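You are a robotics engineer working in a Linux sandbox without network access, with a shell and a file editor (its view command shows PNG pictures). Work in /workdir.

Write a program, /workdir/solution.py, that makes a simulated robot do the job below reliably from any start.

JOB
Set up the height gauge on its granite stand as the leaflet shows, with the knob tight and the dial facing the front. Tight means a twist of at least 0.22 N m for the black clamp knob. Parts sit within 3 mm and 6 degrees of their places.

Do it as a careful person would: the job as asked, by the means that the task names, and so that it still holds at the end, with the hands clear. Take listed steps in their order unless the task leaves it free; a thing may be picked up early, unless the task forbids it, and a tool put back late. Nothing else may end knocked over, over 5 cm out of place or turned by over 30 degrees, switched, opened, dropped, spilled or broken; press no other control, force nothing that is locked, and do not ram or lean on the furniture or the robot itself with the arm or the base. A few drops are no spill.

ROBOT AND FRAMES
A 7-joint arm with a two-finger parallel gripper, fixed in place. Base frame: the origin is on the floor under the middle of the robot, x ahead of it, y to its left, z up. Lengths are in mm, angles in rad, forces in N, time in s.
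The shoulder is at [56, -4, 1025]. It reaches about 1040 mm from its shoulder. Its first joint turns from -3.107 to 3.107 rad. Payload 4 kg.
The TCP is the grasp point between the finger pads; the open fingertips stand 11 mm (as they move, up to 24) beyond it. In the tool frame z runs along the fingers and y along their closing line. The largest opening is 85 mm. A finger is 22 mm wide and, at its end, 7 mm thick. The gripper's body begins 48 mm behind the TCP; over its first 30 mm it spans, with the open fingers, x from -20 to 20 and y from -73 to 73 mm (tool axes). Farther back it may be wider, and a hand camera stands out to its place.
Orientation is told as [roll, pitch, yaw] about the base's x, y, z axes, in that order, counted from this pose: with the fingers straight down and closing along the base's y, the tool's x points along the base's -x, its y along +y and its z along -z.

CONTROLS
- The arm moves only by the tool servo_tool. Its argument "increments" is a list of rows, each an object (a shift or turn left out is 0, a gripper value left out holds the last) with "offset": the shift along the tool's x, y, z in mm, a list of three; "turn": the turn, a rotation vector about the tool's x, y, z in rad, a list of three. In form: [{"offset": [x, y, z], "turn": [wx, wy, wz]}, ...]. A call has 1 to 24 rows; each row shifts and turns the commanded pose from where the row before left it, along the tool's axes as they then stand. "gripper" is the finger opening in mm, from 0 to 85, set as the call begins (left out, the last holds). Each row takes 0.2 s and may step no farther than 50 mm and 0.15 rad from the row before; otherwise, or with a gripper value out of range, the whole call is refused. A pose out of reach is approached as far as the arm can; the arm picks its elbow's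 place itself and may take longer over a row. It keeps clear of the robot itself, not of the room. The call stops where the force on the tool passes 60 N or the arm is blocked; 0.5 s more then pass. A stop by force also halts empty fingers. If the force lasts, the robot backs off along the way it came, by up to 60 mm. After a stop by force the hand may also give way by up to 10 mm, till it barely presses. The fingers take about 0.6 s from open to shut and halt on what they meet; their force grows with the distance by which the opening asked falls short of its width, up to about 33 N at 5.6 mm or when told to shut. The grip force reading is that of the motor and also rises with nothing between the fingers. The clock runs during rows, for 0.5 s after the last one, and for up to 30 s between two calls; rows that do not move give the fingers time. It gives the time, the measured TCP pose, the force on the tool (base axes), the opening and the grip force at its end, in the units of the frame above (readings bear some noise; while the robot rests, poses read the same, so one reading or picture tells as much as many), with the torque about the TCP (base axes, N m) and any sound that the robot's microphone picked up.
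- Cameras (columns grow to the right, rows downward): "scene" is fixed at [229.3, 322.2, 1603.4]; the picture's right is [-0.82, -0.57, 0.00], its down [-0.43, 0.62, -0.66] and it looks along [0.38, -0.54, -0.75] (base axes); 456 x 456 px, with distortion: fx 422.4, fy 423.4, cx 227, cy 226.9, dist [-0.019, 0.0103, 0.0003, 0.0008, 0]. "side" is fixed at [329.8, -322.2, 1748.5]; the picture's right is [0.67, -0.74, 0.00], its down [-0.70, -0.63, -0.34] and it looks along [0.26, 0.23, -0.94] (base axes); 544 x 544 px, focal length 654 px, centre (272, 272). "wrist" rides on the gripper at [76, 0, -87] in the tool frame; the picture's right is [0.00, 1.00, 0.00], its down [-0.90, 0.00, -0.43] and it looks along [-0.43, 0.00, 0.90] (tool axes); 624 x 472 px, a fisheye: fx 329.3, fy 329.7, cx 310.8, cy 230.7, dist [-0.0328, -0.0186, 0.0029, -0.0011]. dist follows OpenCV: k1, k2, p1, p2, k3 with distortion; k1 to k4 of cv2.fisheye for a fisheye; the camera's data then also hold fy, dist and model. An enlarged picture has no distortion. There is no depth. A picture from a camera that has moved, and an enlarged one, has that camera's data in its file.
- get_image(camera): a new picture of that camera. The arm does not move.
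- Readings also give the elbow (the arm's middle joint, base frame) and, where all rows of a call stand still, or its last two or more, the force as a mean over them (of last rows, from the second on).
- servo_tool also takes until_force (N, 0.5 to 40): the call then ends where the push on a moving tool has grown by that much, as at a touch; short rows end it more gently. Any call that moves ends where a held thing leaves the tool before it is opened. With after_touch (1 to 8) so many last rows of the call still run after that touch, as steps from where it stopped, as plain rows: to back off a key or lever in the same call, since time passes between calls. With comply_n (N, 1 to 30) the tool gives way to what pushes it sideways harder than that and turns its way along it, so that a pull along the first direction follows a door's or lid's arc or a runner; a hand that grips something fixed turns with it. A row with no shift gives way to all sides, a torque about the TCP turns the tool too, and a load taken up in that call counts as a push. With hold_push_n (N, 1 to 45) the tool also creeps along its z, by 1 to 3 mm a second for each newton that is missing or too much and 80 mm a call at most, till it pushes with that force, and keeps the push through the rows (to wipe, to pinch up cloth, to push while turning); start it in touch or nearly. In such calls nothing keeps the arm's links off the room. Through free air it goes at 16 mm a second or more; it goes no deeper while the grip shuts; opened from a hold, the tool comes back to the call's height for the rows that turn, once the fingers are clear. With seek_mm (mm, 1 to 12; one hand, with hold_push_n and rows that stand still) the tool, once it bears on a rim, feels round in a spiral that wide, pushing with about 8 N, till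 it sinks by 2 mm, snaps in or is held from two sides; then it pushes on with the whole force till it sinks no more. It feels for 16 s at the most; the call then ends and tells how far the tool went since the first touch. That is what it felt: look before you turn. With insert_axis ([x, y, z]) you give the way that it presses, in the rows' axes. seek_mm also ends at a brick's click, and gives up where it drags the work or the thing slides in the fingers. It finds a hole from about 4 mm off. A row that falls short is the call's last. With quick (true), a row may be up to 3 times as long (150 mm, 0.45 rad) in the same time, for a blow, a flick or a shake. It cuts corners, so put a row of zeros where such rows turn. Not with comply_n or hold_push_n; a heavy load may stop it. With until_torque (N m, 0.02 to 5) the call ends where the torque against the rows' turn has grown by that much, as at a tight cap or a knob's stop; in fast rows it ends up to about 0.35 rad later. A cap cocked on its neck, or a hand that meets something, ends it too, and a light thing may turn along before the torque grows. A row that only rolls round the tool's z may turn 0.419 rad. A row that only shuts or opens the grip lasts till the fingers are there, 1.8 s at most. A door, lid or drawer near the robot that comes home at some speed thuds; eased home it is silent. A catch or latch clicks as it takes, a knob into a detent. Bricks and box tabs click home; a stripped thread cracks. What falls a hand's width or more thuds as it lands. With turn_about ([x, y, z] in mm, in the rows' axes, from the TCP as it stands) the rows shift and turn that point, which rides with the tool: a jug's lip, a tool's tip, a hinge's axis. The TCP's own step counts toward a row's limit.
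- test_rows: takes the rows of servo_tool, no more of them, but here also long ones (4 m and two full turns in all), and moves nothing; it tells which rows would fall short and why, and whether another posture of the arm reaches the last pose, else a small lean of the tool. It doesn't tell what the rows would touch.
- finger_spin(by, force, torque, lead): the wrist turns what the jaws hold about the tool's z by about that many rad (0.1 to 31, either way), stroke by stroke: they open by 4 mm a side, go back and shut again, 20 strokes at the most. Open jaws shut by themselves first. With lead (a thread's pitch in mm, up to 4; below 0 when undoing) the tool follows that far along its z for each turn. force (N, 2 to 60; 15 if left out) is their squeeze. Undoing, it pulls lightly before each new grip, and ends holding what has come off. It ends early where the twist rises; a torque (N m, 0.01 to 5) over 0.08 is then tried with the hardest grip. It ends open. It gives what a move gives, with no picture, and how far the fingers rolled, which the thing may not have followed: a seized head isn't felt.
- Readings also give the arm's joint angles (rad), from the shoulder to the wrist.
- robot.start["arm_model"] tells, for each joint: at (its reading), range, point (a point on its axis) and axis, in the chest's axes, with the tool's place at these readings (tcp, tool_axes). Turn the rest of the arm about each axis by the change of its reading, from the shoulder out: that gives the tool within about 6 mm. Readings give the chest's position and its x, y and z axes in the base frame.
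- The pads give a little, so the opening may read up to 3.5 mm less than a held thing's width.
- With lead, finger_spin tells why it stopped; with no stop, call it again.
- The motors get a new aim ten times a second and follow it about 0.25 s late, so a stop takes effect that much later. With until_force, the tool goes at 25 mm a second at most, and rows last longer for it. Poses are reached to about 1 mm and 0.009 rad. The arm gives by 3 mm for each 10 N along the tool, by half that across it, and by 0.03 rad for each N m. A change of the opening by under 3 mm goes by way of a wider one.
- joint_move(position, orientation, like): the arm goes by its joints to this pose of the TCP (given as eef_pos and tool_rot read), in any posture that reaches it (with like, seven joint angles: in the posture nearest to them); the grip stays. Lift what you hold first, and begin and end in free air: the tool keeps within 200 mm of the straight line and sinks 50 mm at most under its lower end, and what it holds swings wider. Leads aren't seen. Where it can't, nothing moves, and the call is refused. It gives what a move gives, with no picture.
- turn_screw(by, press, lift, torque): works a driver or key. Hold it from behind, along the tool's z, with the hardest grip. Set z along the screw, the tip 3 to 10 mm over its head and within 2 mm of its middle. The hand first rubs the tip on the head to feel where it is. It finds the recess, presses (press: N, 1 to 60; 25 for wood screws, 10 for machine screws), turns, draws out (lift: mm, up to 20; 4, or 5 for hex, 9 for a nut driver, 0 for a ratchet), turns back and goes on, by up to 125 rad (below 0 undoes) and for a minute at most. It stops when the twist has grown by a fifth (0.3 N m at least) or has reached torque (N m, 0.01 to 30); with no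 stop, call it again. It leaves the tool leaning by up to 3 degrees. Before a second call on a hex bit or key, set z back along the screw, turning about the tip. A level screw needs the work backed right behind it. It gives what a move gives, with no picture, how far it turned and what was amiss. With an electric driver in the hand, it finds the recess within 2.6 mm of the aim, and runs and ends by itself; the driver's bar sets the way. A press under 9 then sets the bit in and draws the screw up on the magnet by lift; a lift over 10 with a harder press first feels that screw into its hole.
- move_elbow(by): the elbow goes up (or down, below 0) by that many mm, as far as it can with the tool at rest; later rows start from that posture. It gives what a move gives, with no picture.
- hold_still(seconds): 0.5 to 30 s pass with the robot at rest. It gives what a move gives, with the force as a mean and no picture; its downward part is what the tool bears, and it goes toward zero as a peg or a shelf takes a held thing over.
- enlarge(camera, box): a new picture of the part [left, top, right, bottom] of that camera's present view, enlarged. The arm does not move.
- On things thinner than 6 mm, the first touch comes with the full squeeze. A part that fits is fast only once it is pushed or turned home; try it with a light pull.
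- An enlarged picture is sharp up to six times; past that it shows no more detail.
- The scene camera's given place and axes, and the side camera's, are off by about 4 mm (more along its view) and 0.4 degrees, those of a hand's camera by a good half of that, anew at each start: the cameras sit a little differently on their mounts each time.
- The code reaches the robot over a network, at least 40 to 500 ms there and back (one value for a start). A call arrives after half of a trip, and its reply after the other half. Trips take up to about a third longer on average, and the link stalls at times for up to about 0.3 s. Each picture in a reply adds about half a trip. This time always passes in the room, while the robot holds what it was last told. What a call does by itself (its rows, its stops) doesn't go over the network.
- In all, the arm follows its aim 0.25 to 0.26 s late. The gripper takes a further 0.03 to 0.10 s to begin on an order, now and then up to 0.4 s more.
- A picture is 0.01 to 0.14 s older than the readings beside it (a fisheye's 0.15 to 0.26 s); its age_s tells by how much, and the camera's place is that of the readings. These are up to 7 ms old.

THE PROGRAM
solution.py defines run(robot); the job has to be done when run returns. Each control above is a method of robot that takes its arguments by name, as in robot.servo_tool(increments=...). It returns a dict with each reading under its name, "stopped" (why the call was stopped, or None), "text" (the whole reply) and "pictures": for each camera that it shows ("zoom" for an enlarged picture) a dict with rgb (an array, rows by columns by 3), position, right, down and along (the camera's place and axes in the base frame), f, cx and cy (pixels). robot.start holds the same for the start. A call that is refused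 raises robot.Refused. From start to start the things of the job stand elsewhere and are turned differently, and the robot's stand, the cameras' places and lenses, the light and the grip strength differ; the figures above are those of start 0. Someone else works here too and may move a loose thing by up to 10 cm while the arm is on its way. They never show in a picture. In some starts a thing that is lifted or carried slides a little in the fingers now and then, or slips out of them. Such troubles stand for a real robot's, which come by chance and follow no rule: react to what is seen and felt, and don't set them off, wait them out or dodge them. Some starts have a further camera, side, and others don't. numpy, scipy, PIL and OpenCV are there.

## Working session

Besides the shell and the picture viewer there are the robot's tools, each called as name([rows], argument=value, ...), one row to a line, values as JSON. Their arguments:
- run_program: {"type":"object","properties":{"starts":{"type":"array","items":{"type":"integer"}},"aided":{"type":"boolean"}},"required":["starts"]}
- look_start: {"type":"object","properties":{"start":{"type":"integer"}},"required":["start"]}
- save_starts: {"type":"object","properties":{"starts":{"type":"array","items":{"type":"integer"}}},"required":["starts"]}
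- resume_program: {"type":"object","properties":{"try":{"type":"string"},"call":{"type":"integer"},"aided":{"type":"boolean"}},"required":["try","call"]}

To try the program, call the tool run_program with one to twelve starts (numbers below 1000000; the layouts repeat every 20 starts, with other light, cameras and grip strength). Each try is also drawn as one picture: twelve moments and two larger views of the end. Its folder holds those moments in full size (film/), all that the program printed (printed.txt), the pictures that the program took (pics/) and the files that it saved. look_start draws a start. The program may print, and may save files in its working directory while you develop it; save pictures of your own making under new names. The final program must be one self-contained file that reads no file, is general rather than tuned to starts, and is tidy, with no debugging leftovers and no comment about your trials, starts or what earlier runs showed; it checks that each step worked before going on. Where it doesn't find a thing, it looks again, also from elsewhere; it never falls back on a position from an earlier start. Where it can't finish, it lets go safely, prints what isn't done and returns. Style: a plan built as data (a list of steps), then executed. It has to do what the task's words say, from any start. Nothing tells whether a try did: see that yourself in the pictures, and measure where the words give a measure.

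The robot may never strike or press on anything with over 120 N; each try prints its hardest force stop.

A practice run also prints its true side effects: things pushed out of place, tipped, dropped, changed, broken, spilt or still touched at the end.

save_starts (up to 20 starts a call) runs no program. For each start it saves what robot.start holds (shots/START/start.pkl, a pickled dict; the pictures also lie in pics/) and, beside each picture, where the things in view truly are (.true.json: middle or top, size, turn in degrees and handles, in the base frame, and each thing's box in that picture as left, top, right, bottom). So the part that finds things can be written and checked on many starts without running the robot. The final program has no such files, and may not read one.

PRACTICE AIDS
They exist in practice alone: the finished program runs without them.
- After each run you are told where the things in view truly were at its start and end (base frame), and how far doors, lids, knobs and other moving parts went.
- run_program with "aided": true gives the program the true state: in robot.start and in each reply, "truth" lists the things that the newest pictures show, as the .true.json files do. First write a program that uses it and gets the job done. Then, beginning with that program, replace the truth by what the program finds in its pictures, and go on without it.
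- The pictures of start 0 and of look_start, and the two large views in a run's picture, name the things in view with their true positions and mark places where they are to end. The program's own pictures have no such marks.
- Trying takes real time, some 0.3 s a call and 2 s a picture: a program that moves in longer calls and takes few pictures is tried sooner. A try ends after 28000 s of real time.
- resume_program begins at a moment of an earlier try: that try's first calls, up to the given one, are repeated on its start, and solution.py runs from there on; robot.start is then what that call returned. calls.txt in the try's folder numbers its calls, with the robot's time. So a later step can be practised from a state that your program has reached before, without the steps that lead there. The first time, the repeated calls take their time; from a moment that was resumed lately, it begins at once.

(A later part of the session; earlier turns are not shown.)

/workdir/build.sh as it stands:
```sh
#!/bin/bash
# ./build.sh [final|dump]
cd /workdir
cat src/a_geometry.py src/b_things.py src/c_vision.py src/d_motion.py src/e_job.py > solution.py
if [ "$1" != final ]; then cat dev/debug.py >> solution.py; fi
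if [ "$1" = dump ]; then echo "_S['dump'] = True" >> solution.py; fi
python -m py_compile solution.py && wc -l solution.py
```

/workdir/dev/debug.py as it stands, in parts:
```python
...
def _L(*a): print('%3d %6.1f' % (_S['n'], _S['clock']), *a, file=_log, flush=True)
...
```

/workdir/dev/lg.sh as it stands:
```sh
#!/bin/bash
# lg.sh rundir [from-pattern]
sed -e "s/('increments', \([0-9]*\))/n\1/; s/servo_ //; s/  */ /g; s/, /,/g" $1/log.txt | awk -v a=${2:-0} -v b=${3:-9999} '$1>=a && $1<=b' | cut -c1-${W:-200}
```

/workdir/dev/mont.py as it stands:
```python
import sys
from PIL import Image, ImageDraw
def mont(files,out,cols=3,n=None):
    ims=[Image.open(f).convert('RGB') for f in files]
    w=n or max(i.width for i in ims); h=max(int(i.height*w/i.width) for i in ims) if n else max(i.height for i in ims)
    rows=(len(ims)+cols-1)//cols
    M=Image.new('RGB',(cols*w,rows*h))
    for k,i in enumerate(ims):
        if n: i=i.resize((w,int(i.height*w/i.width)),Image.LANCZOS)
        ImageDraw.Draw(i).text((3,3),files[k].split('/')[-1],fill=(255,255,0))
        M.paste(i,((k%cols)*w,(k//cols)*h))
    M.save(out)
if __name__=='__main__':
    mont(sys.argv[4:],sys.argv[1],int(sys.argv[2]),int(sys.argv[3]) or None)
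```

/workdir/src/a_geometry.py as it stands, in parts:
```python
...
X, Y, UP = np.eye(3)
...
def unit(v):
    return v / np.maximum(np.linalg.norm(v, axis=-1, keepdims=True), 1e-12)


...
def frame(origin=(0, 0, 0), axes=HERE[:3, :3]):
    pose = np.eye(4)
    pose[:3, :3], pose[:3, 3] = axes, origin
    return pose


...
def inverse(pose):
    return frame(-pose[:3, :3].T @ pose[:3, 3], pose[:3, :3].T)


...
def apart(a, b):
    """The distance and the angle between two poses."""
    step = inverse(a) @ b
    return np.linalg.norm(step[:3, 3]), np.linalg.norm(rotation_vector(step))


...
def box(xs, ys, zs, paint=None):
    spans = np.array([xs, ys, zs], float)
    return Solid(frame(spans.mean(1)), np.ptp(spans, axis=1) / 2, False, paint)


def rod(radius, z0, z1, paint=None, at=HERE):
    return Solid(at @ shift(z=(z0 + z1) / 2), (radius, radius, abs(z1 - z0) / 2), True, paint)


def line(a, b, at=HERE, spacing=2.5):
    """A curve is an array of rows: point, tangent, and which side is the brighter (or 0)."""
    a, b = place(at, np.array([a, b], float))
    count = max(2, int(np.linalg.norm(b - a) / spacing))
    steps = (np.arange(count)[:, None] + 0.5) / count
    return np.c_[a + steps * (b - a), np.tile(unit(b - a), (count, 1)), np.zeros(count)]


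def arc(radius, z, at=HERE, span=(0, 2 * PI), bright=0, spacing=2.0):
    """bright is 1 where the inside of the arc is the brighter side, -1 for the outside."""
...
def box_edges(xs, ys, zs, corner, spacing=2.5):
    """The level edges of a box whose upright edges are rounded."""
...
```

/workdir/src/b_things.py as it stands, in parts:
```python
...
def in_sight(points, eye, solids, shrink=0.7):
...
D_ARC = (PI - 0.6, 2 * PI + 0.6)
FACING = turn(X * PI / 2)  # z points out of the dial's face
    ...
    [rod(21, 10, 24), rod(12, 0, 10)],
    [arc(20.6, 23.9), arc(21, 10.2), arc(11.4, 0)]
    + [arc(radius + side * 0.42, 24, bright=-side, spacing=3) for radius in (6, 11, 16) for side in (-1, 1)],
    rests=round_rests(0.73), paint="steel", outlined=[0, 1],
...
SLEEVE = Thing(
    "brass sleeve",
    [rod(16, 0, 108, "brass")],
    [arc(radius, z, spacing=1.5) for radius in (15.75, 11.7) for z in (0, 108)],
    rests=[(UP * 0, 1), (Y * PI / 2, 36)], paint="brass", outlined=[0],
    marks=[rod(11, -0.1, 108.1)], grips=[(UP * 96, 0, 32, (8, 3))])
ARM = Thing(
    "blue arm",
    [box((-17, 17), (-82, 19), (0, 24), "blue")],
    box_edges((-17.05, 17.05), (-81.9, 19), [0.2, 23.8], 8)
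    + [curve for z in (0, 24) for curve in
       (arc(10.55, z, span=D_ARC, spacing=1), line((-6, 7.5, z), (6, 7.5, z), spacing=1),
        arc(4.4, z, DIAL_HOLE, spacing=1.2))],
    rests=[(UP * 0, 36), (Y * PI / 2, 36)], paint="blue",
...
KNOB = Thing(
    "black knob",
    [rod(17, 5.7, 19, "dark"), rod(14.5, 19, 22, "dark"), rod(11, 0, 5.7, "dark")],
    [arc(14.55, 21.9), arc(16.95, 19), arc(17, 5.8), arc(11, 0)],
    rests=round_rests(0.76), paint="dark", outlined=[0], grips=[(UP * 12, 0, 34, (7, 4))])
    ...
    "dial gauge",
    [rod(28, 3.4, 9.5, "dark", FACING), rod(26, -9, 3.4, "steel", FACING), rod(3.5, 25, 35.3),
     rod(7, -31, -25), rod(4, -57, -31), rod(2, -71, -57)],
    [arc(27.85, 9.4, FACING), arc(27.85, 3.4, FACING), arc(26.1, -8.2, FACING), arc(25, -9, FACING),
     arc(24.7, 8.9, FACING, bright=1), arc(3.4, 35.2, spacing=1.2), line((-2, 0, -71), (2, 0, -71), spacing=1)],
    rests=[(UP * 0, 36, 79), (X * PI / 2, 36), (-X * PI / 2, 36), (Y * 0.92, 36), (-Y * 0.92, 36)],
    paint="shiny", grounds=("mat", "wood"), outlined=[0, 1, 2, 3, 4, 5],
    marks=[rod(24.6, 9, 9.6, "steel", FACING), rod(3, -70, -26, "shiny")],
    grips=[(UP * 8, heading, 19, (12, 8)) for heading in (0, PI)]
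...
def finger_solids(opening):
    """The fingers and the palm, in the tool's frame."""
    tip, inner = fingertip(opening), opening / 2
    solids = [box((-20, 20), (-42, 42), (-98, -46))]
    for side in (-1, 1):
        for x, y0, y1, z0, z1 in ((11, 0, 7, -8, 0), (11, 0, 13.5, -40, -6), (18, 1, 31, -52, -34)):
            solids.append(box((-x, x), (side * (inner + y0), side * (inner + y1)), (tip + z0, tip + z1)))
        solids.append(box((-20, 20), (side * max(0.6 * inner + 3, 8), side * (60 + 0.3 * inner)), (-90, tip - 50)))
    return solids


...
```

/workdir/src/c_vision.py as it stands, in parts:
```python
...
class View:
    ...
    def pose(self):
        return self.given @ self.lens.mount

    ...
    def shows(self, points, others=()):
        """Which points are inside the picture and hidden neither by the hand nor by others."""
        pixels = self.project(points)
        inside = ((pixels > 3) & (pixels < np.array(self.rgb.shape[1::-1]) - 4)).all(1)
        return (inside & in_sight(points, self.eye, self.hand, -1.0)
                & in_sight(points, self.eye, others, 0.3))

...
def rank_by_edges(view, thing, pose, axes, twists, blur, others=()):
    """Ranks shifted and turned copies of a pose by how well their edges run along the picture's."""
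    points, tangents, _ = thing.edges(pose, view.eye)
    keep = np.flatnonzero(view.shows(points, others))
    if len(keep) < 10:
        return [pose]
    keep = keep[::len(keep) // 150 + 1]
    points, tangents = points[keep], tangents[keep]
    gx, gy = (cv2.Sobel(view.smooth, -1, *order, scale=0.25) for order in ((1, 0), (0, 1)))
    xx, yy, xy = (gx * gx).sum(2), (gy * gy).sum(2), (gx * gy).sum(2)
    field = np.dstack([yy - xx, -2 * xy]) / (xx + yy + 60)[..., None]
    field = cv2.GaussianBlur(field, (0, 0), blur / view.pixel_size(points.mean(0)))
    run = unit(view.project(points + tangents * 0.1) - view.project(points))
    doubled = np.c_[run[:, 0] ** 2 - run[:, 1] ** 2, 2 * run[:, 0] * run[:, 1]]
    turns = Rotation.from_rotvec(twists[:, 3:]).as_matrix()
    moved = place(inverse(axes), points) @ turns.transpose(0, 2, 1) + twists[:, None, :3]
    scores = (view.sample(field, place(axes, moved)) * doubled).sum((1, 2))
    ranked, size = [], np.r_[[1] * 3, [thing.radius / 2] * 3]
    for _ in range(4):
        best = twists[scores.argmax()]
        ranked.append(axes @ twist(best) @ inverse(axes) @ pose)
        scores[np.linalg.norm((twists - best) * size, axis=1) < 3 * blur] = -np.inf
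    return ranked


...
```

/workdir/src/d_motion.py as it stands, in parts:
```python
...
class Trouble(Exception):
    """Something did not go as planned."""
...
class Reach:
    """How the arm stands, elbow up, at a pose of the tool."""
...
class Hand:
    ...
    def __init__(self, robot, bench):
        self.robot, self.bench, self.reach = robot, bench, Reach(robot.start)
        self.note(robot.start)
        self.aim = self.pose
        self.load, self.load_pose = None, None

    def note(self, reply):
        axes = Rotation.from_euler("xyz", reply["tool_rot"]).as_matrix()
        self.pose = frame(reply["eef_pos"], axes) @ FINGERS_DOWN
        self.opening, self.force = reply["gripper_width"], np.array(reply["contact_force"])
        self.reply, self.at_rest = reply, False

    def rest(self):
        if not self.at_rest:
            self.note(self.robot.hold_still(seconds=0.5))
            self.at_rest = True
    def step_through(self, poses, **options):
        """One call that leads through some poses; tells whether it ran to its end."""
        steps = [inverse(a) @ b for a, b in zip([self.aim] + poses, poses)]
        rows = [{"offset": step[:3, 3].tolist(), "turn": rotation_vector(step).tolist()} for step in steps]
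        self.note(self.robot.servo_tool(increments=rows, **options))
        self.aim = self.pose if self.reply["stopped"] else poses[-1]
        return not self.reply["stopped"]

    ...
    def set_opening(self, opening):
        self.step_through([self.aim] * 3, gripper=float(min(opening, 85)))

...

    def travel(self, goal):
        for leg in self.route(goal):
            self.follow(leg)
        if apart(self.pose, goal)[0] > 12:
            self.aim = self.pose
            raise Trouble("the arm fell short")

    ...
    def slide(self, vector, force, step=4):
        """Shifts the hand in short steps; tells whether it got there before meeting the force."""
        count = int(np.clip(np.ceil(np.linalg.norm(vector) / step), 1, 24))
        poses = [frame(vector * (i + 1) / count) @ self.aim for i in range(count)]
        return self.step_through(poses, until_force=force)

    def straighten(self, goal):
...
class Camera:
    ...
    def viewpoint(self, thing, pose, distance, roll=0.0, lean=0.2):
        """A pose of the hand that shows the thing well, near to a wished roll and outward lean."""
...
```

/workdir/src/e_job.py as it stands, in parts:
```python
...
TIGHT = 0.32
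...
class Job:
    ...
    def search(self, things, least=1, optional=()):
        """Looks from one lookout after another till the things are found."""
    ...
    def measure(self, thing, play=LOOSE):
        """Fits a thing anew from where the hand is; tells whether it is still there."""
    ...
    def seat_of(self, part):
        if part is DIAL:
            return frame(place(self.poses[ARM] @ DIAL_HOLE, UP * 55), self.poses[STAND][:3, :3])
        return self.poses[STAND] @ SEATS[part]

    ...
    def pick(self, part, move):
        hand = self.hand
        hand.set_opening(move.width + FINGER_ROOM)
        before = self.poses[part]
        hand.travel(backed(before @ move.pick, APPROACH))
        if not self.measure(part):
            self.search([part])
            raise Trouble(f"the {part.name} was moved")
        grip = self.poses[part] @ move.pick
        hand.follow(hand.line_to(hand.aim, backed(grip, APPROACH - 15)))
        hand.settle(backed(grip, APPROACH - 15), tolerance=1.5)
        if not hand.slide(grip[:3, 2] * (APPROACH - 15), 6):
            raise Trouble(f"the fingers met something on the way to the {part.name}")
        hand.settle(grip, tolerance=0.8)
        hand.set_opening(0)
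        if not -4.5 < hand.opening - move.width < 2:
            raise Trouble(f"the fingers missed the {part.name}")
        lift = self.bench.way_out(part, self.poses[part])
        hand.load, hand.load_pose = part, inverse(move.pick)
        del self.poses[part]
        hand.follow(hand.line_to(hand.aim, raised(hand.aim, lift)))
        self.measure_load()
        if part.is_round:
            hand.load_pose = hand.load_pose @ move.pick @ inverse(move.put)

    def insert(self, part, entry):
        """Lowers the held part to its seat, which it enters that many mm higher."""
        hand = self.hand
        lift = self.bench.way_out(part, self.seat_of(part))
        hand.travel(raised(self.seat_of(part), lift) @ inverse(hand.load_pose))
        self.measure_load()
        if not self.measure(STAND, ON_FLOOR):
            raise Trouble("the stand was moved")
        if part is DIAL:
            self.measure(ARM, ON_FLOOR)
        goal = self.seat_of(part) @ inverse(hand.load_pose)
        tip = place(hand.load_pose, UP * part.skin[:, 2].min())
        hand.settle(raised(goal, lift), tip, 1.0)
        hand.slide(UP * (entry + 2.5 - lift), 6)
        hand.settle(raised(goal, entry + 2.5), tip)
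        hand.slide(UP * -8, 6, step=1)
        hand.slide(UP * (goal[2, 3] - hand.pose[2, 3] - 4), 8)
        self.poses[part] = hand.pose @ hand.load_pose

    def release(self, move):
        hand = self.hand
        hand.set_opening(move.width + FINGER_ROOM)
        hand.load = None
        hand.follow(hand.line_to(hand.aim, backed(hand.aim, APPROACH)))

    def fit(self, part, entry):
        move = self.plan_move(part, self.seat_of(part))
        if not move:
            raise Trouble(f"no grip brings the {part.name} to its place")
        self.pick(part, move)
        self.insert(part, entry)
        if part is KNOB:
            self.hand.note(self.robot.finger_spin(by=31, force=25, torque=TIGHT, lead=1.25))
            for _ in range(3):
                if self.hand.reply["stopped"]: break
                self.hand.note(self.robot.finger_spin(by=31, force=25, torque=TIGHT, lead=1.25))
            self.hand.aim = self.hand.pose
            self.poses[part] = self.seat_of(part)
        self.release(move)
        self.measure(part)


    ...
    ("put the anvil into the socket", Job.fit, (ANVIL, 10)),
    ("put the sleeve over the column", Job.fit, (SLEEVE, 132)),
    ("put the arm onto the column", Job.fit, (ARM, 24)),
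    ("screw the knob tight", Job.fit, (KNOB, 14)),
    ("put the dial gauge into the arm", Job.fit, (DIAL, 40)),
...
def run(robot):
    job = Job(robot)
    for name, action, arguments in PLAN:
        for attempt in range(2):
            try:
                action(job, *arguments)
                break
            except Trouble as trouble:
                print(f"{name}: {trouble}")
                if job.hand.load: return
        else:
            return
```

```bash
cd /workdir && python - <<'E'
p='src/b_things.py'; s=open(p).read()
def rep(a,b):
    global s
    assert a in s, a
    s=s.replace(a,b)
rep("[arc(20.6, 23.9), arc(21, 10.2), arc(11.4, 0)]","[arc(20.4, 24), arc(20.9, 10.3), arc(11.4, 0.2)]")
rep("side * 0.42","side * 0.38")
rep("for radius in (15.75, 11.7)","for radius in (15.75, 11.6)")
rep('[box((-17, 17), (-82, 19), (0, 24), "blue")]','[box((-17, 17), (-81, 19), (0, 24), "blue")]')
rep("box_edges((-17.05, 17.05), (-81.9, 19), [0.2, 23.8], 8)","box_edges((-16.95, 16.95), (-81.1, 18.9), [0.2, 23.8], 8)")
rep("arc(10.55, z, span=D_ARC, spacing=1), line((-6, 7.5, z), (6, 7.5, z), spacing=1),\n        arc(4.4, z,","arc(10.43, z, span=D_ARC, spacing=1), line((-6, 7.37, z), (6, 7.37, z), spacing=1),\n        arc(4.33, z,")
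rep('[rod(17, 5.7, 19, "dark"), rod(14.5, 19, 22, "dark"), rod(11, 0, 5.7, "dark")]','[rod(17, 6, 19, "dark"), rod(14.5, 19, 22, "dark"), rod(11.5, 0, 6, "dark")]')
rep("[arc(14.55, 21.9), arc(16.95, 19), arc(17, 5.8), arc(11, 0)]","[arc(14.4, 22), arc(16.75, 19.1), arc(17, 6.3), arc(11.5, 0)]")
rep('''[rod(28, 3.4, 9.5, "dark", FACING), rod(26, -9, 3.4, "steel", FACING), rod(3.5, 25, 35.3),''','''[rod(28, 3.8, 9.8, "dark", FACING), rod(26, -8.6, 3.8, "steel", FACING), rod(3.8, 25, 35),''')
rep('''[arc(27.85, 9.4, FACING), arc(27.85, 3.4, FACING), arc(26.1, -8.2, FACING), arc(25, -9, FACING),
     arc(24.7, 8.9, FACING, bright=1), arc(3.4, 35.2, spacing=1.2),''','''[arc(27.5, 10, FACING), arc(27.9, 3.9, FACING), arc(26, -7.5, FACING), arc(24.45, -9, FACING),
     arc(24.7, 9.3, FACING, bright=1), arc(3.3, 35, spacing=1.2),''')
rep('rod(24.6, 9, 9.6, "steel", FACING)','rod(24.6, 9, 9.9, "steel", FACING)')
rep("solids = [box((-20, 20), (-42, 42), (-98, -46))]","solids = [box((-17, 17), (-42, 42), (-98, -48))]")
open(p,'w').write(s)

p='src/c_vision.py'; s=open(p).read()
rep("in_sight(points, self.eye, self.hand, -1.0)","in_sight(points, self.eye, self.hand, 0)")
open(p,'w').write(s)

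p='src/d_motion.py'; s=open(p).read()
rep('''        self.robot, self.bench, self.reach = robot, bench, Reach(robot.start)
        self.note(robot.start)
        self.aim = self.pose
        self.load, self.load_pose = None, None
''','''        self.robot, self.bench, self.reach = robot, bench, Reach(robot.start)
        self.load, self.load_pose, self.load_width = None, None, 0
        self.note(robot.start)
        self.aim = self.pose
''')
rep('''        self.reply, self.at_rest = reply, False
''','''        self.reply, self.at_rest = reply, False
        if self.load and self.opening < self.load_width - 6:
            lost, self.load, self.aim = self.load, None, self.pose
            raise Trouble(f"the {lost.name} slipped out of the fingers")
''')
rep('''    def travel(self, goal):
''','''    def travel(self, goal):
        self.aim = self.pose
''')
rep('''        if apart(self.pose, goal)[0] > 12:
            self.aim = self.pose
            raise''','''        if apart(self.pose, goal)[0] > 12:
            raise''')
rep('''        poses = [frame(vector * (i + 1) / count) @ self.aim for i in range(count)]
        return self.step_through(poses, until_force=force)
''','''        aim, start, way = self.aim, self.pose[:3, 3], unit(vector)
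        if self.step_through([frame(vector * (i + 1) / count) @ aim for i in range(count)], until_force=force):
            return True
        self.aim = frame(way * (way @ (self.pose[:3, 3] - start))) @ aim
        return False

    def feel(self, width, push):
        """Presses down and feels round for a hole."""
        down = -UP @ self.pose[:3, :3]
        self.step_through([self.aim] * 2, hold_push_n=push, seek_mm=width, insert_axis=down.tolist())
        self.aim = self.pose

    def spin(self, angle, torque, lead):
        """Turns what is between the fingers, stroke by stroke; they end open."""
        self.note(self.robot.finger_spin(by=angle, force=25, torque=torque, lead=lead))
        self.aim = self.pose
''')
open(p,'w').write(s)

p='src/e_job.py'; s=open(p).read()
rep("        hand.load, hand.load_pose = part, inverse(move.pick)\n","        hand.load, hand.load_pose, hand.load_width = part, inverse(move.pick), hand.opening\n")
old=s[s.index("        hand.slide(UP * -8, 6, step=1)"):s.index("    def release(")]
rep(old,'''        depth = 0 if part is not KNOB else entry - 3
        for _ in range(4):
            hand.slide(UP * -8, 6, step=1) and hand.slide(UP * (goal[2, 3] - hand.pose[2, 3] - 4), 6)
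            _L("height over the seat", hand.pose[2, 3] - goal[2, 3])
            if hand.pose[2, 3] - goal[2, 3] < depth + 1.5:
                break
            hand.feel(4, 10)
            _L("height over the seat", hand.pose[2, 3] - goal[2, 3])
            if part is KNOB:
                break
        else:
            raise Trouble(f"the {part.name} does not go in")
        self.poses[part] = hand.pose @ hand.load_pose

''')
old=s[s.index("            self.hand.note(self.robot.finger_spin(by=31, force=25, torque=TIGHT, lead=1.25))\n            for"):s.index("            self.poses[part] = self.seat_of(part)\n        self.release")]
rep(old,'''            for _ in range(4):
                self.hand.spin(31, TIGHT, 1.25)
                if self.hand.reply["stopped"]: break
''')
rep('''    def fit(self, part, entry):
        move =''','''    def find(self, thing):
        """Makes sure of a thing's pose from near by; searches for it where it is gone."""
        for _ in range(3):
            if thing not in self.poses:
                self.search([thing])
            self.hand.travel(self.camera.viewpoint(thing, self.poses[thing], 150 + 1.6 * thing.radius))
            if self.measure(thing):
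                return
            del self.poses[thing]
        raise Trouble(f"the {thing.name} is not made out")

    def fit(self, part, entry):
        self.find(part)
        move =''')
rep("(SLEEVE, 132)","(SLEEVE, 131)");rep("(ARM, 24)","(ARM, 23)");rep("(KNOB, 14)","(KNOB, 12)")
rep("for attempt in range(2):","for attempt in range(3):")
rep("                if job.hand.load: return\n","                if job.hand.load: return\n                job.hand.set_opening(85)\n")
open(p,'w').write(s)
E
./build.sh dump
```

```text
1304 solution.py
```

run_program(starts=[21], aided=true)

```text
start 21: the program ran to its end; ended at 539 s after 203 calls; force stops 0; side effects: hg gauge is still touched; picture: runs/016_start21/film.png
truly, at the start (base frame, mm): granite gauge stand middle [550.0, -4.0, 831.0], turned -96.0 degrees; round anvil middle [513.0, 234.0, 752.0], turned 22.0 degrees; brass height sleeve middle [617.0, 163.0, 794.0], turned -152.0 degrees; blue gauge arm middle [388.0, -7.0, 752.0], turned -107.0 degrees; dial gauge middle [582.0, -182.0, 801.0], turned -106.0 degrees; black clamp knob middle [426.0, -210.0, 751.0], turned -104.0 degrees; gauge holder middle [582.0, -182.0, 764.0], turned -106.0 degrees; worn felt middle [490.0, -430.0, 752.0], turned -90.0 degrees; leaflet middle [779.0, -58.0, 873.0], turned -88.0 degrees; brass hand nut middle [540.0, -580.0, 869.0], turned -90.0 degrees; steel flange middle [540.0, -580.0, 854.0], turned -90.0 degrees; new felt middle [540.0, -580.0, 836.0], turned -90.0 degrees
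truly, at the end (base frame, mm): granite gauge stand middle [550.0, -3.0, 831.0], turned -96.0 degrees; round anvil middle [520.0, 0.0, 780.0], turned 38.0 degrees; brass height sleeve middle [584.0, -7.0, 832.0], turned -167.0 degrees; blue gauge arm middle [554.0, -4.0, 898.0], turned -97.0 degrees; dial gauge middle [520.0, 1.0, 924.0], turned -91.0 degrees; black clamp knob middle [585.0, -7.0, 921.0], turned -115.0 degrees; gauge holder middle [584.0, -183.0, 764.0], turned -106.0 degrees; leaflet middle [779.0, -58.0, 873.0], turned -88.0 degrees; anvil holder middle [420.0, 190.0, 747.0], turned -90.0 degrees
put the dial gauge into the arm: the dial gauge does not go in
```

```bash
cd /workdir && W=330 dev/lg.sh runs/016_start21 36 | grep -v "\. n[0-9]* p" | sed "s/('until_force',/(uf/; s/('gripper',/(g/" | cut -c1-330
```

```text
 39 74.0 fit round anvil 0.96 n 215 [512.27 234.43 751.59] yaw 7.6 tilt 3.0 | true [513.0,234.0,752.0] 22.0 0
 39 74.0 >> plan_move round anvil
 39 74.0 << plan_move cost 2.73 w 42 pick [513.37 234.8 774.07 -0.02 0.05 3.54] [529.77 0.01 0.82 -0.07] put [519.66 0.28 802.66 0. 0. 3.82] [468.42 0. 0.69 0.67] cpu 0.7
 39 74.0 >> pick round anvil
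 40 76.3 . n3 (g60.0) p [494.5,223.4,841.0] F [0.1,0.6,-0.3] T [0.01,0.0,0.03] w 59.9 
 43 78.9 fit round anvil 0.88 n 212 [513.03 234.73 752.31] yaw 7.7 tilt 0.1 | true [513.0,234.0,752.0] 22.0 0
 44 80.3 settled in 0 from [-0.58 0.03 -0.22] to [-0.58 0.03 -0.22] [ 0.06 -0.01 0.04] aim off [ 0.58 -0.03 0.22]
 45 82.9 . n10 (uf6) p [512.5,234.8,775.2] F [0.5,-0.9,-0.4] T [0.0,0.03,-0.02] w 59.9 
 45 82.9 settled in 0 from [-0.51 0.06 0.38] to [-0.51 0.06 0.38] [ 0.06 -0.01 0.04] aim off [ 0.51 -0.06 -0.38]
 46 84.5 . n3 (g0.0) p [512.6,234.8,775.2] F [-0.1,0.1,0.3] T [0.02,0.02,0.02] w 41.9 
 49 86.7 fit round anvil 0.88 n 212 [512.36 235.36 759.89] yaw 7.8 tilt 0.1 | true [512.0,235.0,759.0] 22.0 0
 49 86.7 load change in tool frame [ 0.97 0.17 -0.08] [-0.14 -0.08 0.01]
 49 86.7 >> insert round anvil 10
 54 96.2 fit round anvil 0.95 n 227 [520.57 0.13 797.79] yaw -96.3 tilt 0.3 | true [521.0,0.0,797.0] 38.0 0
 54 96.2 load change in tool frame [-0.03 0.02 0.01] [-0.03 -0.03 0. ]
 55 96.2 fit granite stand 0.92 n 72 [549.75 -3.12 831.31] yaw -96.1 tilt 0.1 | true [550.0,-4.0,831.0] -96.0 0
 57 98.4 settled in 2 from [ 1.57 -0.12 -0.6 ] to [ 0.27 -0.12 -0.5 ] [-0.07 0.17 -0.29] aim off [-2.03 0.91 0.47]
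 58 99.3 . n2 (uf6) p [519.7,0.5,815.1] F [1.1,0.0,-1.6] T [0.01,0.02,0.01] w 41.9 
 63 103.1 settled in 5 from [ 0.52 0.94 -0.2 ] to [-0.33 0.08 0.5 ] [-0.07 0.17 -0.29] aim off [-1.33 -0.07 0.12]
 64 105.3 . n8 (uf6) p [519.6,-0.4,808.7] F [2.7,-2.1,-1.0] T [-0.07,-0.05,0.0] w 41.9 
 65 106.7 . n3 (uf6) p [519.5,-0.8,803.0] F [-0.3,0.6,0.1] T [0.0,-0.04,0.0] w 41.9 stopped in row 3: the force on the tool changed by as much as was asked; the commanded pose now lies on the row's line,as far along as the tool got
 65 106.7 TEXT {'stopped': "stopped in row 3: the force on the tool changed by as much as was asked; the commanded pose now lies on the row's line,as far along as the tool got",'gripper_width': 41.9,'grasp_force': 38.6,"joints allow a turn about the tool's z of": [4.712,-3.316],'stopped in row 3': "the force on the tool changed 
 65 106.7 height over the seat 0.20372129202223732
 65 106.7 >> release
 66 108.0 . n3 (g60.0) p [519.5,-0.7,803.0] F [-0.1,0.1,-0.5] T [-0.01,-0.01,0.02] w 60.0 
 69 110.6 fit round anvil 0.88 n 211 [519.32 -0.01 780.02] yaw -96.4 tilt 0.7 | true [520.0,0.0,780.0] 38.0 0
 69 110.6 >> find brass sleeve
 74 118.8 fit brass sleeve 0.90 n 160 [616.78 163.65 792.71] yaw -3.6 tilt 0.3 | true [617.0,163.0,794.0] -152.0 0
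 74 118.8 >> plan_move brass sleeve
 74 118.8 << plan_move cost 4.44 w 32 pick [616.54 163.51 849.89 0. -0. 3.34] [594.23 0. 1.05 -0.09] put [584.63 -6.87 889.44 0. 0. 3.03] [553.36 0. 1.04 -0.09] cpu 2.5
 74 118.8 >> pick brass sleeve
 75 122.9 . n3 (g50.0) p [606.5,159.2,929.5] F [1.1,0.8,-0.5] T [0.02,-0.02,-0.01] w 49.8 
 78 125.7 fit brass sleeve 0.90 n 196 [616.47 163.17 793.18] yaw -7.0 tilt 0.3 | true [617.0,163.0,794.0] -152.0 0
 79 127.3 settled in 0 from [-0.51 0.81 0.84] to [-0.51 0.81 0.84] [0.28 0.03 0.43] aim off [ 0.51 -0.81 -0.84]
 80 130.1 . n11 (uf6) p [615.2,164.0,850.3] F [0.6,-0.1,0.3] T [-0.01,-0.02,-0.02] w 49.8 
 82 131.6 settled in 2 from [-1. 0.88 -0.06] to [-0.1 0.18 -0.66] [0.28 0.03 0.43] aim off [ 0.86 -1.06 0.42]
 83 133.3 . n3 (g0.0) p [616.0,163.2,849.7] F [-0.2,-1.0,0.5] T [0.0,0.0,-0.02] w 31.5 
 86 135.6 fit brass sleeve 0.95 n 202 [616.7 162.81 802.38] yaw -6.9 tilt 0.3 | true [617.0,163.0,803.0] -152.0 0
 86 135.6 load change in tool frame [ 0.78 0.49 -1.31] [-0.49 -0.08 0.01]
 86 135.6 >> insert brass sleeve 131
 91 144.2 fit brass sleeve 0.98 n 203 [583.88 -7.07 985.56] yaw -96.1 tilt 0.2 | true [584.0,-7.0,986.0] -166.0 0
 91 144.2 load change in tool frame [ 0.03 -0. -0.03] [0.01 0.01 0. ]
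 92 144.2 fit granite stand 0.92 n 78 [549.22 -3.12 831.34] yaw -96.5 tilt 0.1 | true [550.0,-4.0,831.0] -96.0 0
 93 145.6 settled in 1 from [ 0.68 -0.74 1.28] to [0.18 0.26 0.88] [-0.22 0. 0.23] aim off [-0.01 -0.05 -1.6 ]
 94 147.1 . n5 (uf6) p [583.2,-6.3,1021.4] F [-0.5,-0.7,-4.4] T [0.0,0.03,-0.03] w 31.5 
 94 147.1 settled in 0 from [-0.02 0.26 -0.22] to [-0.02 0.26 -0.22] [-0.22 0. 0.23] aim off [ 0.19 -0.05 -0.5 ]
 95 149.3 . n8 (uf6) p [583.3,-6.2,1013.2] F [0.0,-1.2,-4.2] T [-0.16,-0.03,0.0] w 31.5 
 96 155.5 . n24 (uf6) p [583.5,-7.1,887.9] F [-0.8,-2.2,-2.5] T [-0.04,0.02,0.0] w 31.0 stopped in row 24: the force on the tool changed by as much as was asked; the commanded pose now lies on the row's line,as far along as the tool got
 96 155.5 TEXT {'stopped': "stopped in row 24: the force on the tool changed by as much as was asked; the commanded pose now lies on the row's line,as far along as the tool got",'gripper_width': 31.0,'grasp_force': 38.7,"joints allow a turn about the tool's z of": [3.665,-3.84],'stopped in row 24': "the force on the tool changed
 96 155.5 height over the seat -0.22296333859151218
 96 155.5 >> release
 97 156.8 . n3 (g50.0) p [584.0,-4.3,887.9] F [-0.3,0.3,0.0] T [0.03,-0.04,0.01] w 50.0 
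100 159.5 fit brass sleeve 0.87 n 131 [583.89 -7. 831.75] yaw -96.3 tilt 0.2 | true [584.0,-7.0,832.0] -167.0 0
100 159.5 >> find blue arm
103 164.2 fit blue arm 1.00 n 207 [387.85 -6.62 753.01] yaw -106.5 tilt 1.7 | true [388.0,-7.0,752.0] -107.0 0
103 164.2 >> plan_move blue arm
103 164.2 << plan_move cost 2.64 w 34 pick [402.91 -11.49 768.18 0.02 -0.02 2.85] [341.73 0.07 0.32 -0.16] put [569.22 -5.42 913.29 0. 0. 3.03] [546.94 0. 1.07 -0.1 ] cpu 0.1
103 164.2 >> pick blue arm
104 165.7 . n3 (g52.0) p [375.7,-8.9,888.2] F [-0.4,0.6,-0.5] T [-0.01,-0.01,0.0] w 52.2 
107 168.7 fit blue arm 1.00 n 175 [387.49 -7.07 752.52] yaw -106.5 tilt 0.4 | true [388.0,-7.0,752.0] -107.0 0
108 170.1 settled in 0 from [-0.47 0.1 0.15] to [-0.47 0.1 0.15] [ 0.05 -0.37 -0.09] aim off [ 0.47 -0.1 -0.15]
109 172.9 . n11 (uf6) p [402.5,-10.6,767.9] F [-0.4,-0.2,-0.5] T [0.01,0.0,-0.02] w 52.2 
110 173.7 settled in 1 from [-0.26 1.09 0.35] to [-0.56 -0.31 0.35] [-0.27 -0.04 -0.09] aim off [ 0.69 -0.24 -0.52]
111 175.2 . n3 (g0.0) p [402.0,-11.9,768.0] F [-0.5,0.2,1.3] T [0.02,-0.06,0.01] w 34.1 
114 177.5 fit blue arm 0.92 n 135 [389.03 -7.53 761.03] yaw -106.8 tilt 0.3 | true [389.0,-8.0,761.0] -107.0 0
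114 177.5 load change in tool frame [ 1.42 -0.07 0.52] [ 0.05 -0.13 0.26]
114 177.5 >> insert blue arm 23
119 186.1 fit blue arm 0.99 n 144 [551.61 -4.02 941.73] yaw -96.0 tilt 0.3 | true [552.0,-4.0,941.0] -96.0 0
119 186.1 load change in tool frame [ 0.22 0.09 -0.24] [ 0.03 0.12 -0.17]
120 186.1 fit granite stand 0.92 n 70 [549.24 -3.08 831.33] yaw -96.5 tilt 0.1 | true [550.0,-4.0,831.0] -96.0 0
120 186.1 settled in 0 from [-0.64 -0.53 -0.65] to [-0.64 -0.53 -0.65] [ 0.27 -0.1 0.3 ] aim off [0.87 0.65 0.95]
121 188.3 . n5 (uf6) p [567.9,-5.4,939.1] F [-0.4,-0.3,-1.7] T [0.0,-0.02,0.02] w 34.1 
121 188.3 settled in 0 from [ 0.36 -0.03 0.05] to [ 0.36 -0.03 0.05] [ 0.27 -0.1 0.3 ] aim off [-0.13 0.15 0.25]
122 190.1 . n8 (uf6) p [567.1,-5.4,937.1] F [-0.2,0.8,0.8] T [0.02,-0.09,0.03] w 34.1 stopped in row 6: the force on the tool changed by as much as was asked; the commanded pose now lies on the row's line,as far along as the tool got
122 190.1 TEXT {'stopped': "stopped in row 6: the force on the tool changed by as much as was asked; the commanded pose now lies on the row's line,as far along as the tool got",'gripper_width': 34.1,'grasp_force': 39.0,"joints allow a turn about the tool's z of": [3.84,-4.014],'stopped in row 6': "the force on the tool changed b
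122 190.1 height over the seat 23.527516107973725
123 194.3 . n2 ('hold_push_n',10) ('seek_mm',4) ('insert_axis',[-0.0019999986666669337,0.003999981333365867,0.9999900000273334]) p [569.1,-6.0,914.2] F [-0.2,0.3,-0.1] T [-0.01,-0.04,0.03] w 34.1 stopped in row 2: it sank and bears again,or is held from two sides; the commanded pose is now the measured one
123 194.3 TEXT {'stopped': 'stopped in row 2: it sank and bears again,or is held from two sides; the commanded pose is now the measured one','mean force': [-0.84,-0.02,3.21],'gripper_width': 34.1,'grasp_force': 39.1,"joints allow a turn about the tool's z of": [3.84,-4.014],'the tool went since the first touch': [2.2,-0.7,-23.0]
123 194.3 height over the seat 0.6275161079737472
124 195.7 . n8 (uf6) p [569.3,-5.8,914.2] F [0.2,-0.3,0.3] T [-0.02,-0.02,-0.02] w 34.1 stopped in row 4: the force on the tool changed by as much as was asked; the commanded pose now lies on the row's line,as far along as the tool got
124 195.7 TEXT {'stopped': "stopped in row 4: the force on the tool changed by as much as was asked; the commanded pose now lies on the row's line,as far along as the tool got",'gripper_width': 34.1,'grasp_force': 38.7,"joints allow a turn about the tool's z of": [3.84,-4.014],'stopped in row 4': "the force on the tool changed b
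124 195.7 height over the seat 0.6275161079737472
124 195.7 >> release
125 197.1 . n3 (g52.0) p [569.3,-5.8,914.2] F [-0.1,-0.1,0.0] T [0.0,0.01,0.01] w 52.5 
128 199.7 fit blue arm 1.00 n 175 [554.09 -3.81 898.04] yaw -96.3 tilt 2.3 | true [554.0,-4.0,897.0] -96.0 2
128 199.7 >> find black knob
132 206.6 fit black knob 0.99 n 119 [ 424.4 -209.42 749.33] yaw 2.3 tilt 4.2 | true [426.0,-210.0,751.0] -104.0 0
132 206.6 >> plan_move black knob
132 206.6 << plan_move cost 1.40 w 34 pick [ 425.5 -210.02 766.27 0.04 0.06 2.66] [447.22 0. 0.63 0.03] put [584.18 -7.12 938.26 0. 0. 3.03] [570.24 0. 1.16 -0.1 ] cpu 0.0
132 206.6 >> pick black knob
133 208.0 . n3 (g52.0) p [405.8,-195.0,830.5] F [0.1,0.1,-0.9] T [-0.04,-0.01,0.0] w 52.5 
136 210.6 fit black knob 0.98 n 130 [ 425.1 -209.82 750.52] yaw 8.0 tilt 0.4 | true [426.0,-210.0,751.0] -104.0 0
138 213.1 settled in 1 from [-0.43 1.61 -0.2 ] to [0.97 0.11 0.2 ] [ 0.2 -0.06 -0.28] aim off [-0.71 -1.05 -0.09]
139 215.9 . n11 (uf6) p [425.6,-208.6,768.2] F [0.4,0.2,-0.8] T [0.01,-0.01,0.01] w 52.5 
140 216.7 settled in 1 from [0.55 1.1 0.7 ] to [-0.45 0.1 0.7 ] [ 0.2 -0.06 -0.28] aim off [ 0.42 -1.59 -0.95]
141 218.0 . n3 (g0.0) p [424.8,-209.9,767.4] F [0.2,0.3,-0.8] T [0.0,0.01,0.0] w 33.5 
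144 220.3 fit black knob 0.94 n 115 [ 425.52 -210.23 759.02] yaw 7.8 tilt 0.1 | true [426.0,-211.0,759.0] -105.0 0
144 220.3 load change in tool frame [ 1.4 0.2 -1.13] [ 0.28 -0.87 0.02]
144 220.3 >> insert black knob 12
149 229.8 fit black knob 0.90 n 111 [583.6 -7.78 942.15] yaw -96.4 tilt 0.7 | true [584.0,-8.0,942.0] -89.0 1
149 229.8 load change in tool frame [ 0.2 0.01 -0.26] [0.17 0.25 0. ]
150 229.8 fit granite stand 0.88 n 61 [549.64 -3.03 831.32] yaw -96.5 tilt 0.1 | true [550.0,-4.0,831.0] -96.0 0
151 231.1 settled in 1 from [-0.2 -1.1 0.98] to [-0.18 -0.34 -0.22] [-0.39 0.06 -0.04] aim off [ 0.09 0.8 -0.01]
152 232.1 . n2 (uf6) p [582.7,-5.6,951.9] F [-0.8,-0.2,0.1] T [-0.02,0.02,0.0] w 33.5 
156 235.2 settled in 4 from [-0.18 0.82 0.58] to [0.02 0.02 0.08] [-0.27 0.04 -0.03] aim off [-0.25 -0.53 -1.32]
157 237.2 . n8 (uf6) p [583.6,-7.2,944.5] F [-1.2,-0.4,-0.4] T [-0.03,-0.02,-0.03] w 33.5 stopped in row 7: the force on the tool changed by as much as was asked; the commanded pose now lies on the row's line,as far along as the tool got
157 237.2 TEXT {'stopped': "stopped in row 7: the force on the tool changed by as much as was asked; the commanded pose now lies on the row's line,as far along as the tool got",'gripper_width': 33.5,'grasp_force': 38.2,"joints allow a turn about the tool's z of": [3.665,-3.84],'stopped in row 7': "the force on the tool changed b
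157 237.2 height over the seat 7.67527032717976
158 303.1 . finger ('by',31) ('force',25) ('torque',0.32) ('lead',1.25) p [584.4,-7.3,942.1] F [0.1,0.0,0.1] T [-0.01,0.0,0.03] w 49.9 
158 303.1 TEXT {'stopped': None,'mean force': [-0.18,-0.03,-0.11],'gripper_width': 49.9,'grasp_force': 0.1,'fingers rolled': 15.882,'strokes': 6} 
159 363.5 . finger ('by',31) ('force',25) ('torque',0.32) ('lead',1.25) p [585.0,-7.5,940.8] F [0.0,-0.1,0.1] T [-0.02,-0.04,-0.01] w 48.6 
159 363.5 TEXT {'stopped': None,'mean force': [0.15,-0.17,0.17],'gripper_width': 48.6,'grasp_force': 0.0,'fingers rolled': 12.566,'strokes': 5} 
160 428.9 . finger ('by',31) ('force',25) ('torque',0.32) ('lead',1.25) p [584.9,-7.7,937.7] F [-0.7,0.3,-0.4] T [0.0,0.0,-0.01] w 48.6 the twist at the wrist rose to the torque asked for
160 428.9 TEXT {'stopped': 'the twist at the wrist rose to the torque asked for','mean force': [0.13,-0.03,0.1],'gripper_width': 48.6,'grasp_force': 0.0,'fingers rolled': 9.634,'strokes': 6} 
160 428.9 >> release
161 430.0 . n3 (g52.0) p [584.9,-7.7,937.7] F [0.1,-0.1,-0.6] T [-0.02,-0.01,-0.01] w 52.0 
164 432.6 fit black knob 0.92 n 122 [584.66 -7.23 920.9 ] yaw -91.3 tilt 0.5 | true [585.0,-7.0,921.0] -115.0 0
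164 432.6 >> find dial gauge
167 436.8 fit dial gauge 0.81 n 205 [ 581.31 -181.74 802.06] yaw -105.5 tilt 0.5 | true [582.0,-182.0,801.0] -106.0 0
167 436.8 >> plan_move dial gauge
167 436.8 << plan_move cost 1.25 w 19 pick [ 581.83 -182.23 840.07 0.01 -0. 4.44] [567.13 0.01 0.97 1.65] put [518.66 -0.03 959.67 0. 0. 4.6 ] [520.24 0. 1.12 1.46] cpu 0.1
167 436.8 >> pick dial gauge
168 438.5 . n3 (g37.0) p [568.8,-176.7,934.2] F [-0.1,-0.2,-0.2] T [-0.01,-0.01,-0.01] w 36.6 
171 444.9 fit dial gauge 0.82 n 182 [ 582.71 -182.18 802.26] yaw -104.7 tilt 2.0 | true [582.0,-182.0,801.0] -106.0 0
173 447.1 settled in 1 from [ 3.09 -0.66 -0.64] to [ 0.59 -0.16 0.26] [ 0.4 0.01 -0.16] aim off [-3.01 0.68 0.24]
174 449.9 . n11 (uf6) p [580.5,-179.8,840.7] F [-0.5,0.5,0.0] T [-0.02,0.0,-0.01] w 36.6 
175 450.6 settled in 1 from [-1.53 2.1 0.44] to [-0.33 0.2 -0.36] [ 0.42 0.06 -0.16] aim off [-0.96 -1.22 0.54]
176 452.0 . n3 (g0.0) p [581.5,-181.5,840.0] F [-0.2,0.1,0.0] T [0.03,0.07,0.0] w 18.8 
179 454.6 fit dial gauge 0.82 n 187 [ 579.79 -182.09 846.88] yaw -105.8 tilt 1.7 | true [581.0,-183.0,845.0] -105.0 1
179 454.6 load change in tool frame [-0.2 -0.57 -1.46] [ 1.37 -1.56 0.89]
179 454.6 >> insert dial gauge 40
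184 463.3 fit dial gauge 0.83 n 184 [519.36 -2.14 969.23] yaw -96.3 tilt 0.8 | true [521.0,-3.0,967.0] -95.0 2
184 463.3 load change in tool frame [-0.12 -0.23 -0.06] [ 0.3 -0.23 0.14]
185 463.3 fit granite stand 0.97 n 63 [549.34 -2.78 831.42] yaw -96.4 tilt 0.1 | true [550.0,-4.0,831.0] -96.0 0
186 463.3 fit blue arm 0.91 n 107 [554.31 -3.21 898.04] yaw -96.3 tilt 2.3 | true [554.0,-4.0,898.0] -97.0 0
187 464.9 settled in 1 from [ 1.2 -2.89 -0.37] to [-0.04 -0.2 0.23] [0.2 0.27 0.09] aim off [-2.33 2.13 0.1 ]
188 465.9 . n2 (uf6) p [518.2,-0.6,1002.0] F [-0.1,0.7,-1.4] T [-0.01,-0.01,-0.02] w 18.8 
194 470.4 settled in 6 from [-0.74 -0.1 1.33] to [-0.74 -0.2 -0.67] [0.2 0.27 0.09] aim off [-1.53 1.79 -0.34]
195 472.6 . n8 (uf6) p [518.8,-0.5,991.9] F [0.2,-0.4,-0.9] T [0.02,-0.02,-0.02] w 18.8 
196 475.3 . n10 (uf6) p [519.0,-0.4,962.1] F [-0.6,-0.2,0.4] T [-0.07,0.11,0.01] w 18.8 stopped in row 10: the force on the tool changed by as much as was asked; the commanded pose now lies on the row's line,as far along as the tool got
196 475.3 TEXT {'stopped': "stopped in row 10: the force on the tool changed by as much as was asked; the commanded pose now lies on the row's line,as far along as the tool got",'gripper_width': 18.8,'grasp_force': 38.2,"joints allow a turn about the tool's z of": [5.585,-2.618],'stopped in row 10': "the force on the tool change
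196 475.3 height over the seat 3.9250039788062168
197 492.4 . n2 ('hold_push_n',10) ('seek_mm',4) ('insert_axis',[-0.020998456534033812,-0.02599133862223362,0.9994416016655561]) p [520.5,1.4,961.8] F [-7.7,-8.4,7.9] T [-0.54,0.57,-0.01] w 18.8 
197 492.4 TEXT {'stopped': None,'mean force': [-0.94,-1.07,6.87],'gripper_width': 18.8,'grasp_force': 38.8,"joints allow a turn about the tool's z of": [5.585,-2.618],'the tool went since the first touch': [1.4,1.7,-0.2]} 
197 492.4 height over the seat 3.6250039788061486
198 494.1 . n8 (uf6) p [520.2,1.5,961.8] F [-0.3,-0.3,0.3] T [-0.06,0.04,0.04] w 18.8 stopped in row 6: the force on the tool changed by as much as was asked; the commanded pose now lies on the row's line,as far along as the tool got
198 494.1 TEXT {'stopped': "stopped in row 6: the force on the tool changed by as much as was asked; the commanded pose now lies on the row's line,as far along as the tool got",'gripper_width': 18.8,'grasp_force': 38.3,"joints allow a turn about the tool's z of": [5.585,-2.618],'stopped in row 6': "the force on the tool changed 
198 494.1 height over the seat 3.6250039788061486
199 501.2 . n2 ('hold_push_n',10) ('seek_mm',4) ('insert_axis',[-0.01199971200207359,-0.008999230517015894,0.9998875040533153]) p [518.4,0.4,962.2] F [0.6,0.3,0.4] T [-0.04,0.11,-0.04] w 18.8 stopped in row 2: it sank and bears again,or is held from two sides; the commanded pose is now the measured one
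199 501.2 TEXT {'stopped': 'stopped in row 2: it sank and bears again,or is held from two sides; the commanded pose is now the measured one','mean force': [-1.4,-0.74,6.44],'gripper_width': 18.8,'grasp_force': 38.8,"joints allow a turn about the tool's z of": [5.585,-2.618],'the tool went since the first touch': [-2.1,-1.2,0.2],
199 501.2 height over the seat 4.0250039788062395
200 502.8 . n8 (uf6) p [518.3,0.4,962.2] F [1.0,0.1,0.2] T [0.0,0.09,0.04] w 18.8 stopped in row 5: the force on the tool changed by as much as was asked; the commanded pose now lies on the row's line,as far along as the tool got
200 502.8 TEXT {'stopped': "stopped in row 5: the force on the tool changed by as much as was asked; the commanded pose now lies on the row's line,as far along as the tool got",'gripper_width': 18.8,'grasp_force': 39.2,"joints allow a turn about the tool's z of": [5.585,-2.618],'stopped in row 5': "the force on the tool changed 
200 502.8 height over the seat 4.0250039788062395
201 520.0 . n2 ('hold_push_n',10) ('seek_mm',4) ('insert_axis',[-0.024997395914712332,-0.03298370073473737,0.9991432358192317]) p [519.1,0.8,961.9] F [0.9,1.4,5.1] T [-0.01,0.05,0.01] w 18.8 
201 520.0 TEXT {'stopped': None,'mean force': [-0.59,0.05,6.66],'gripper_width': 18.8,'grasp_force': 38.5,"joints allow a turn about the tool's z of": [5.585,-2.618],'the tool went since the first touch': [1.0,0.7,-0.1]} 
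201 520.0 height over the seat 3.7250039788061713
202 521.6 . n8 (uf6) p [518.6,0.7,961.9] F [0.7,0.5,-0.6] T [0.04,-0.05,0.01] w 18.8 stopped in row 6: the force on the tool changed by as much as was asked; the commanded pose now lies on the row's line,as far along as the tool got
202 521.6 TEXT {'stopped': "stopped in row 6: the force on the tool changed by as much as was asked; the commanded pose now lies on the row's line,as far along as the tool got",'gripper_width': 18.8,'grasp_force': 39.4,"joints allow a turn about the tool's z of": [5.585,-2.618],'stopped in row 6': "the force on the tool changed 
202 521.6 height over the seat 3.7250039788061713
203 538.8 . n2 ('hold_push_n',10) ('seek_mm',4) ('insert_axis',[-0.01899885685396731,-0.02599237843556681,0.999481585473942]) p [520.6,2.1,961.9] F [2.4,-0.7,4.4] T [0.0,-0.1,-0.01] w 18.8 
203 538.8 TEXT {'stopped': None,'mean force': [0.11,0.25,6.55],'gripper_width': 18.8,'grasp_force': 38.7,"joints allow a turn about the tool's z of": [5.585,-2.443],'the tool went since the first touch': [1.8,1.3,0.0]} 
203 538.8 height over the seat 3.7250039788061713
203 538.8 PRINT put the dial gauge into the arm: the dial gauge does not go in
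203 538.8 END round anvil [ 0.75 -0.14 -0.44] [-0.36 -0.55 0.05]
203 538.8 END brass sleeve [ 0.39 0.05 -0.61] [ 0.26 -0.06 0.16]
203 538.8 END blue arm [-0.24 1.35 0.91] [2.34 0.11 0.07]
203 538.8 END black knob [ 0.49 0.56 -0.46] [ 0.45 -0.43 5.13]
203 538.8 cpu 28.74304896
```

View /workdir/runs/016_start21/film.png

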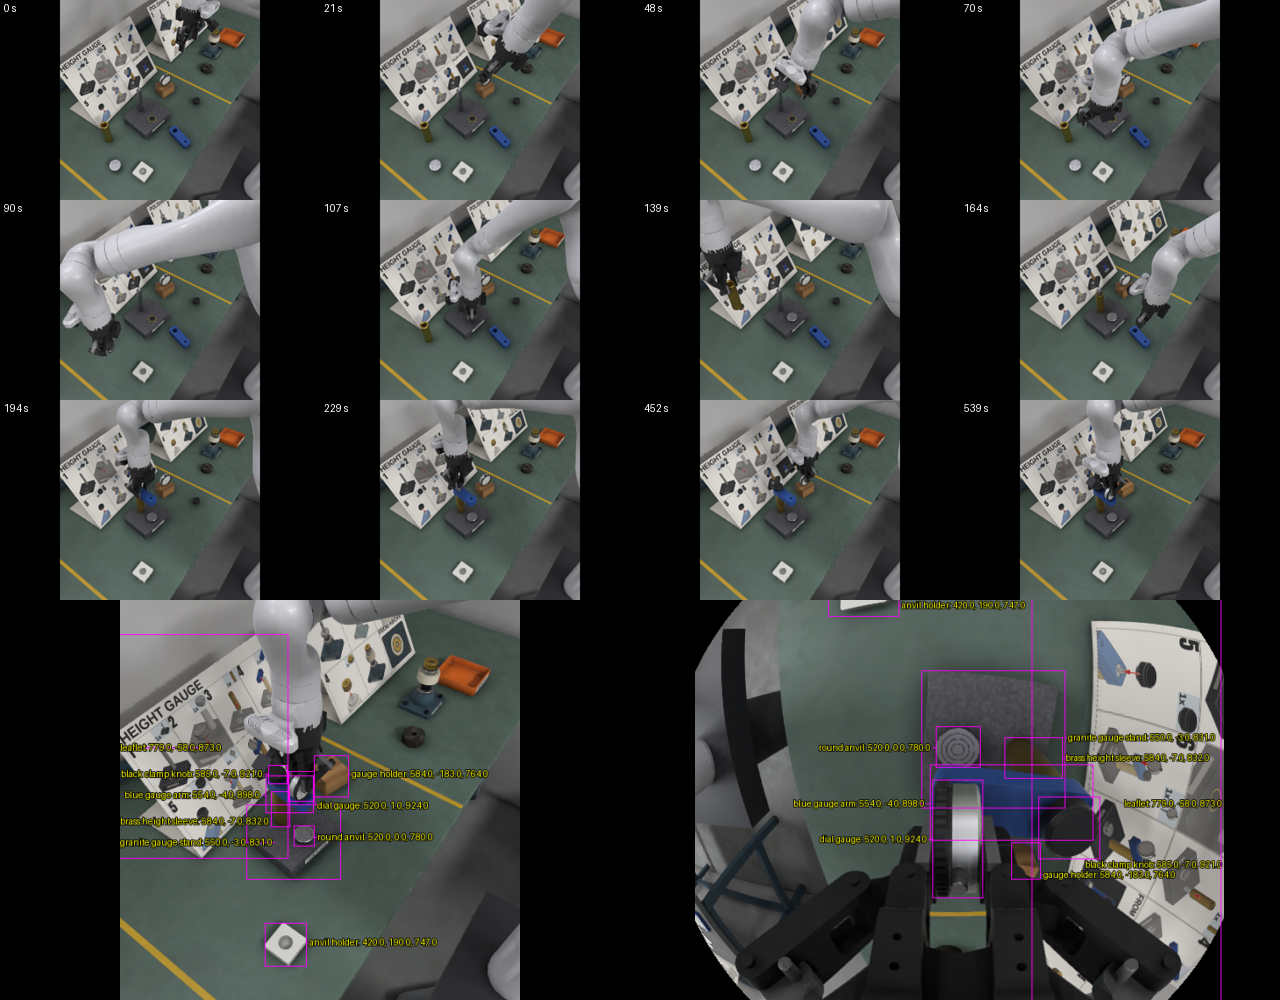

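```bash
cd /workdir
R=runs/016_start21; python dev/mont.py pics/a.png 3 560 $R/f167*.jpg $R/f171*.jpg $R/f179*.jpg $R/f184*.jpg $R/f186*.jpg $R/f185*.jpg
```

```text
(no output)
```

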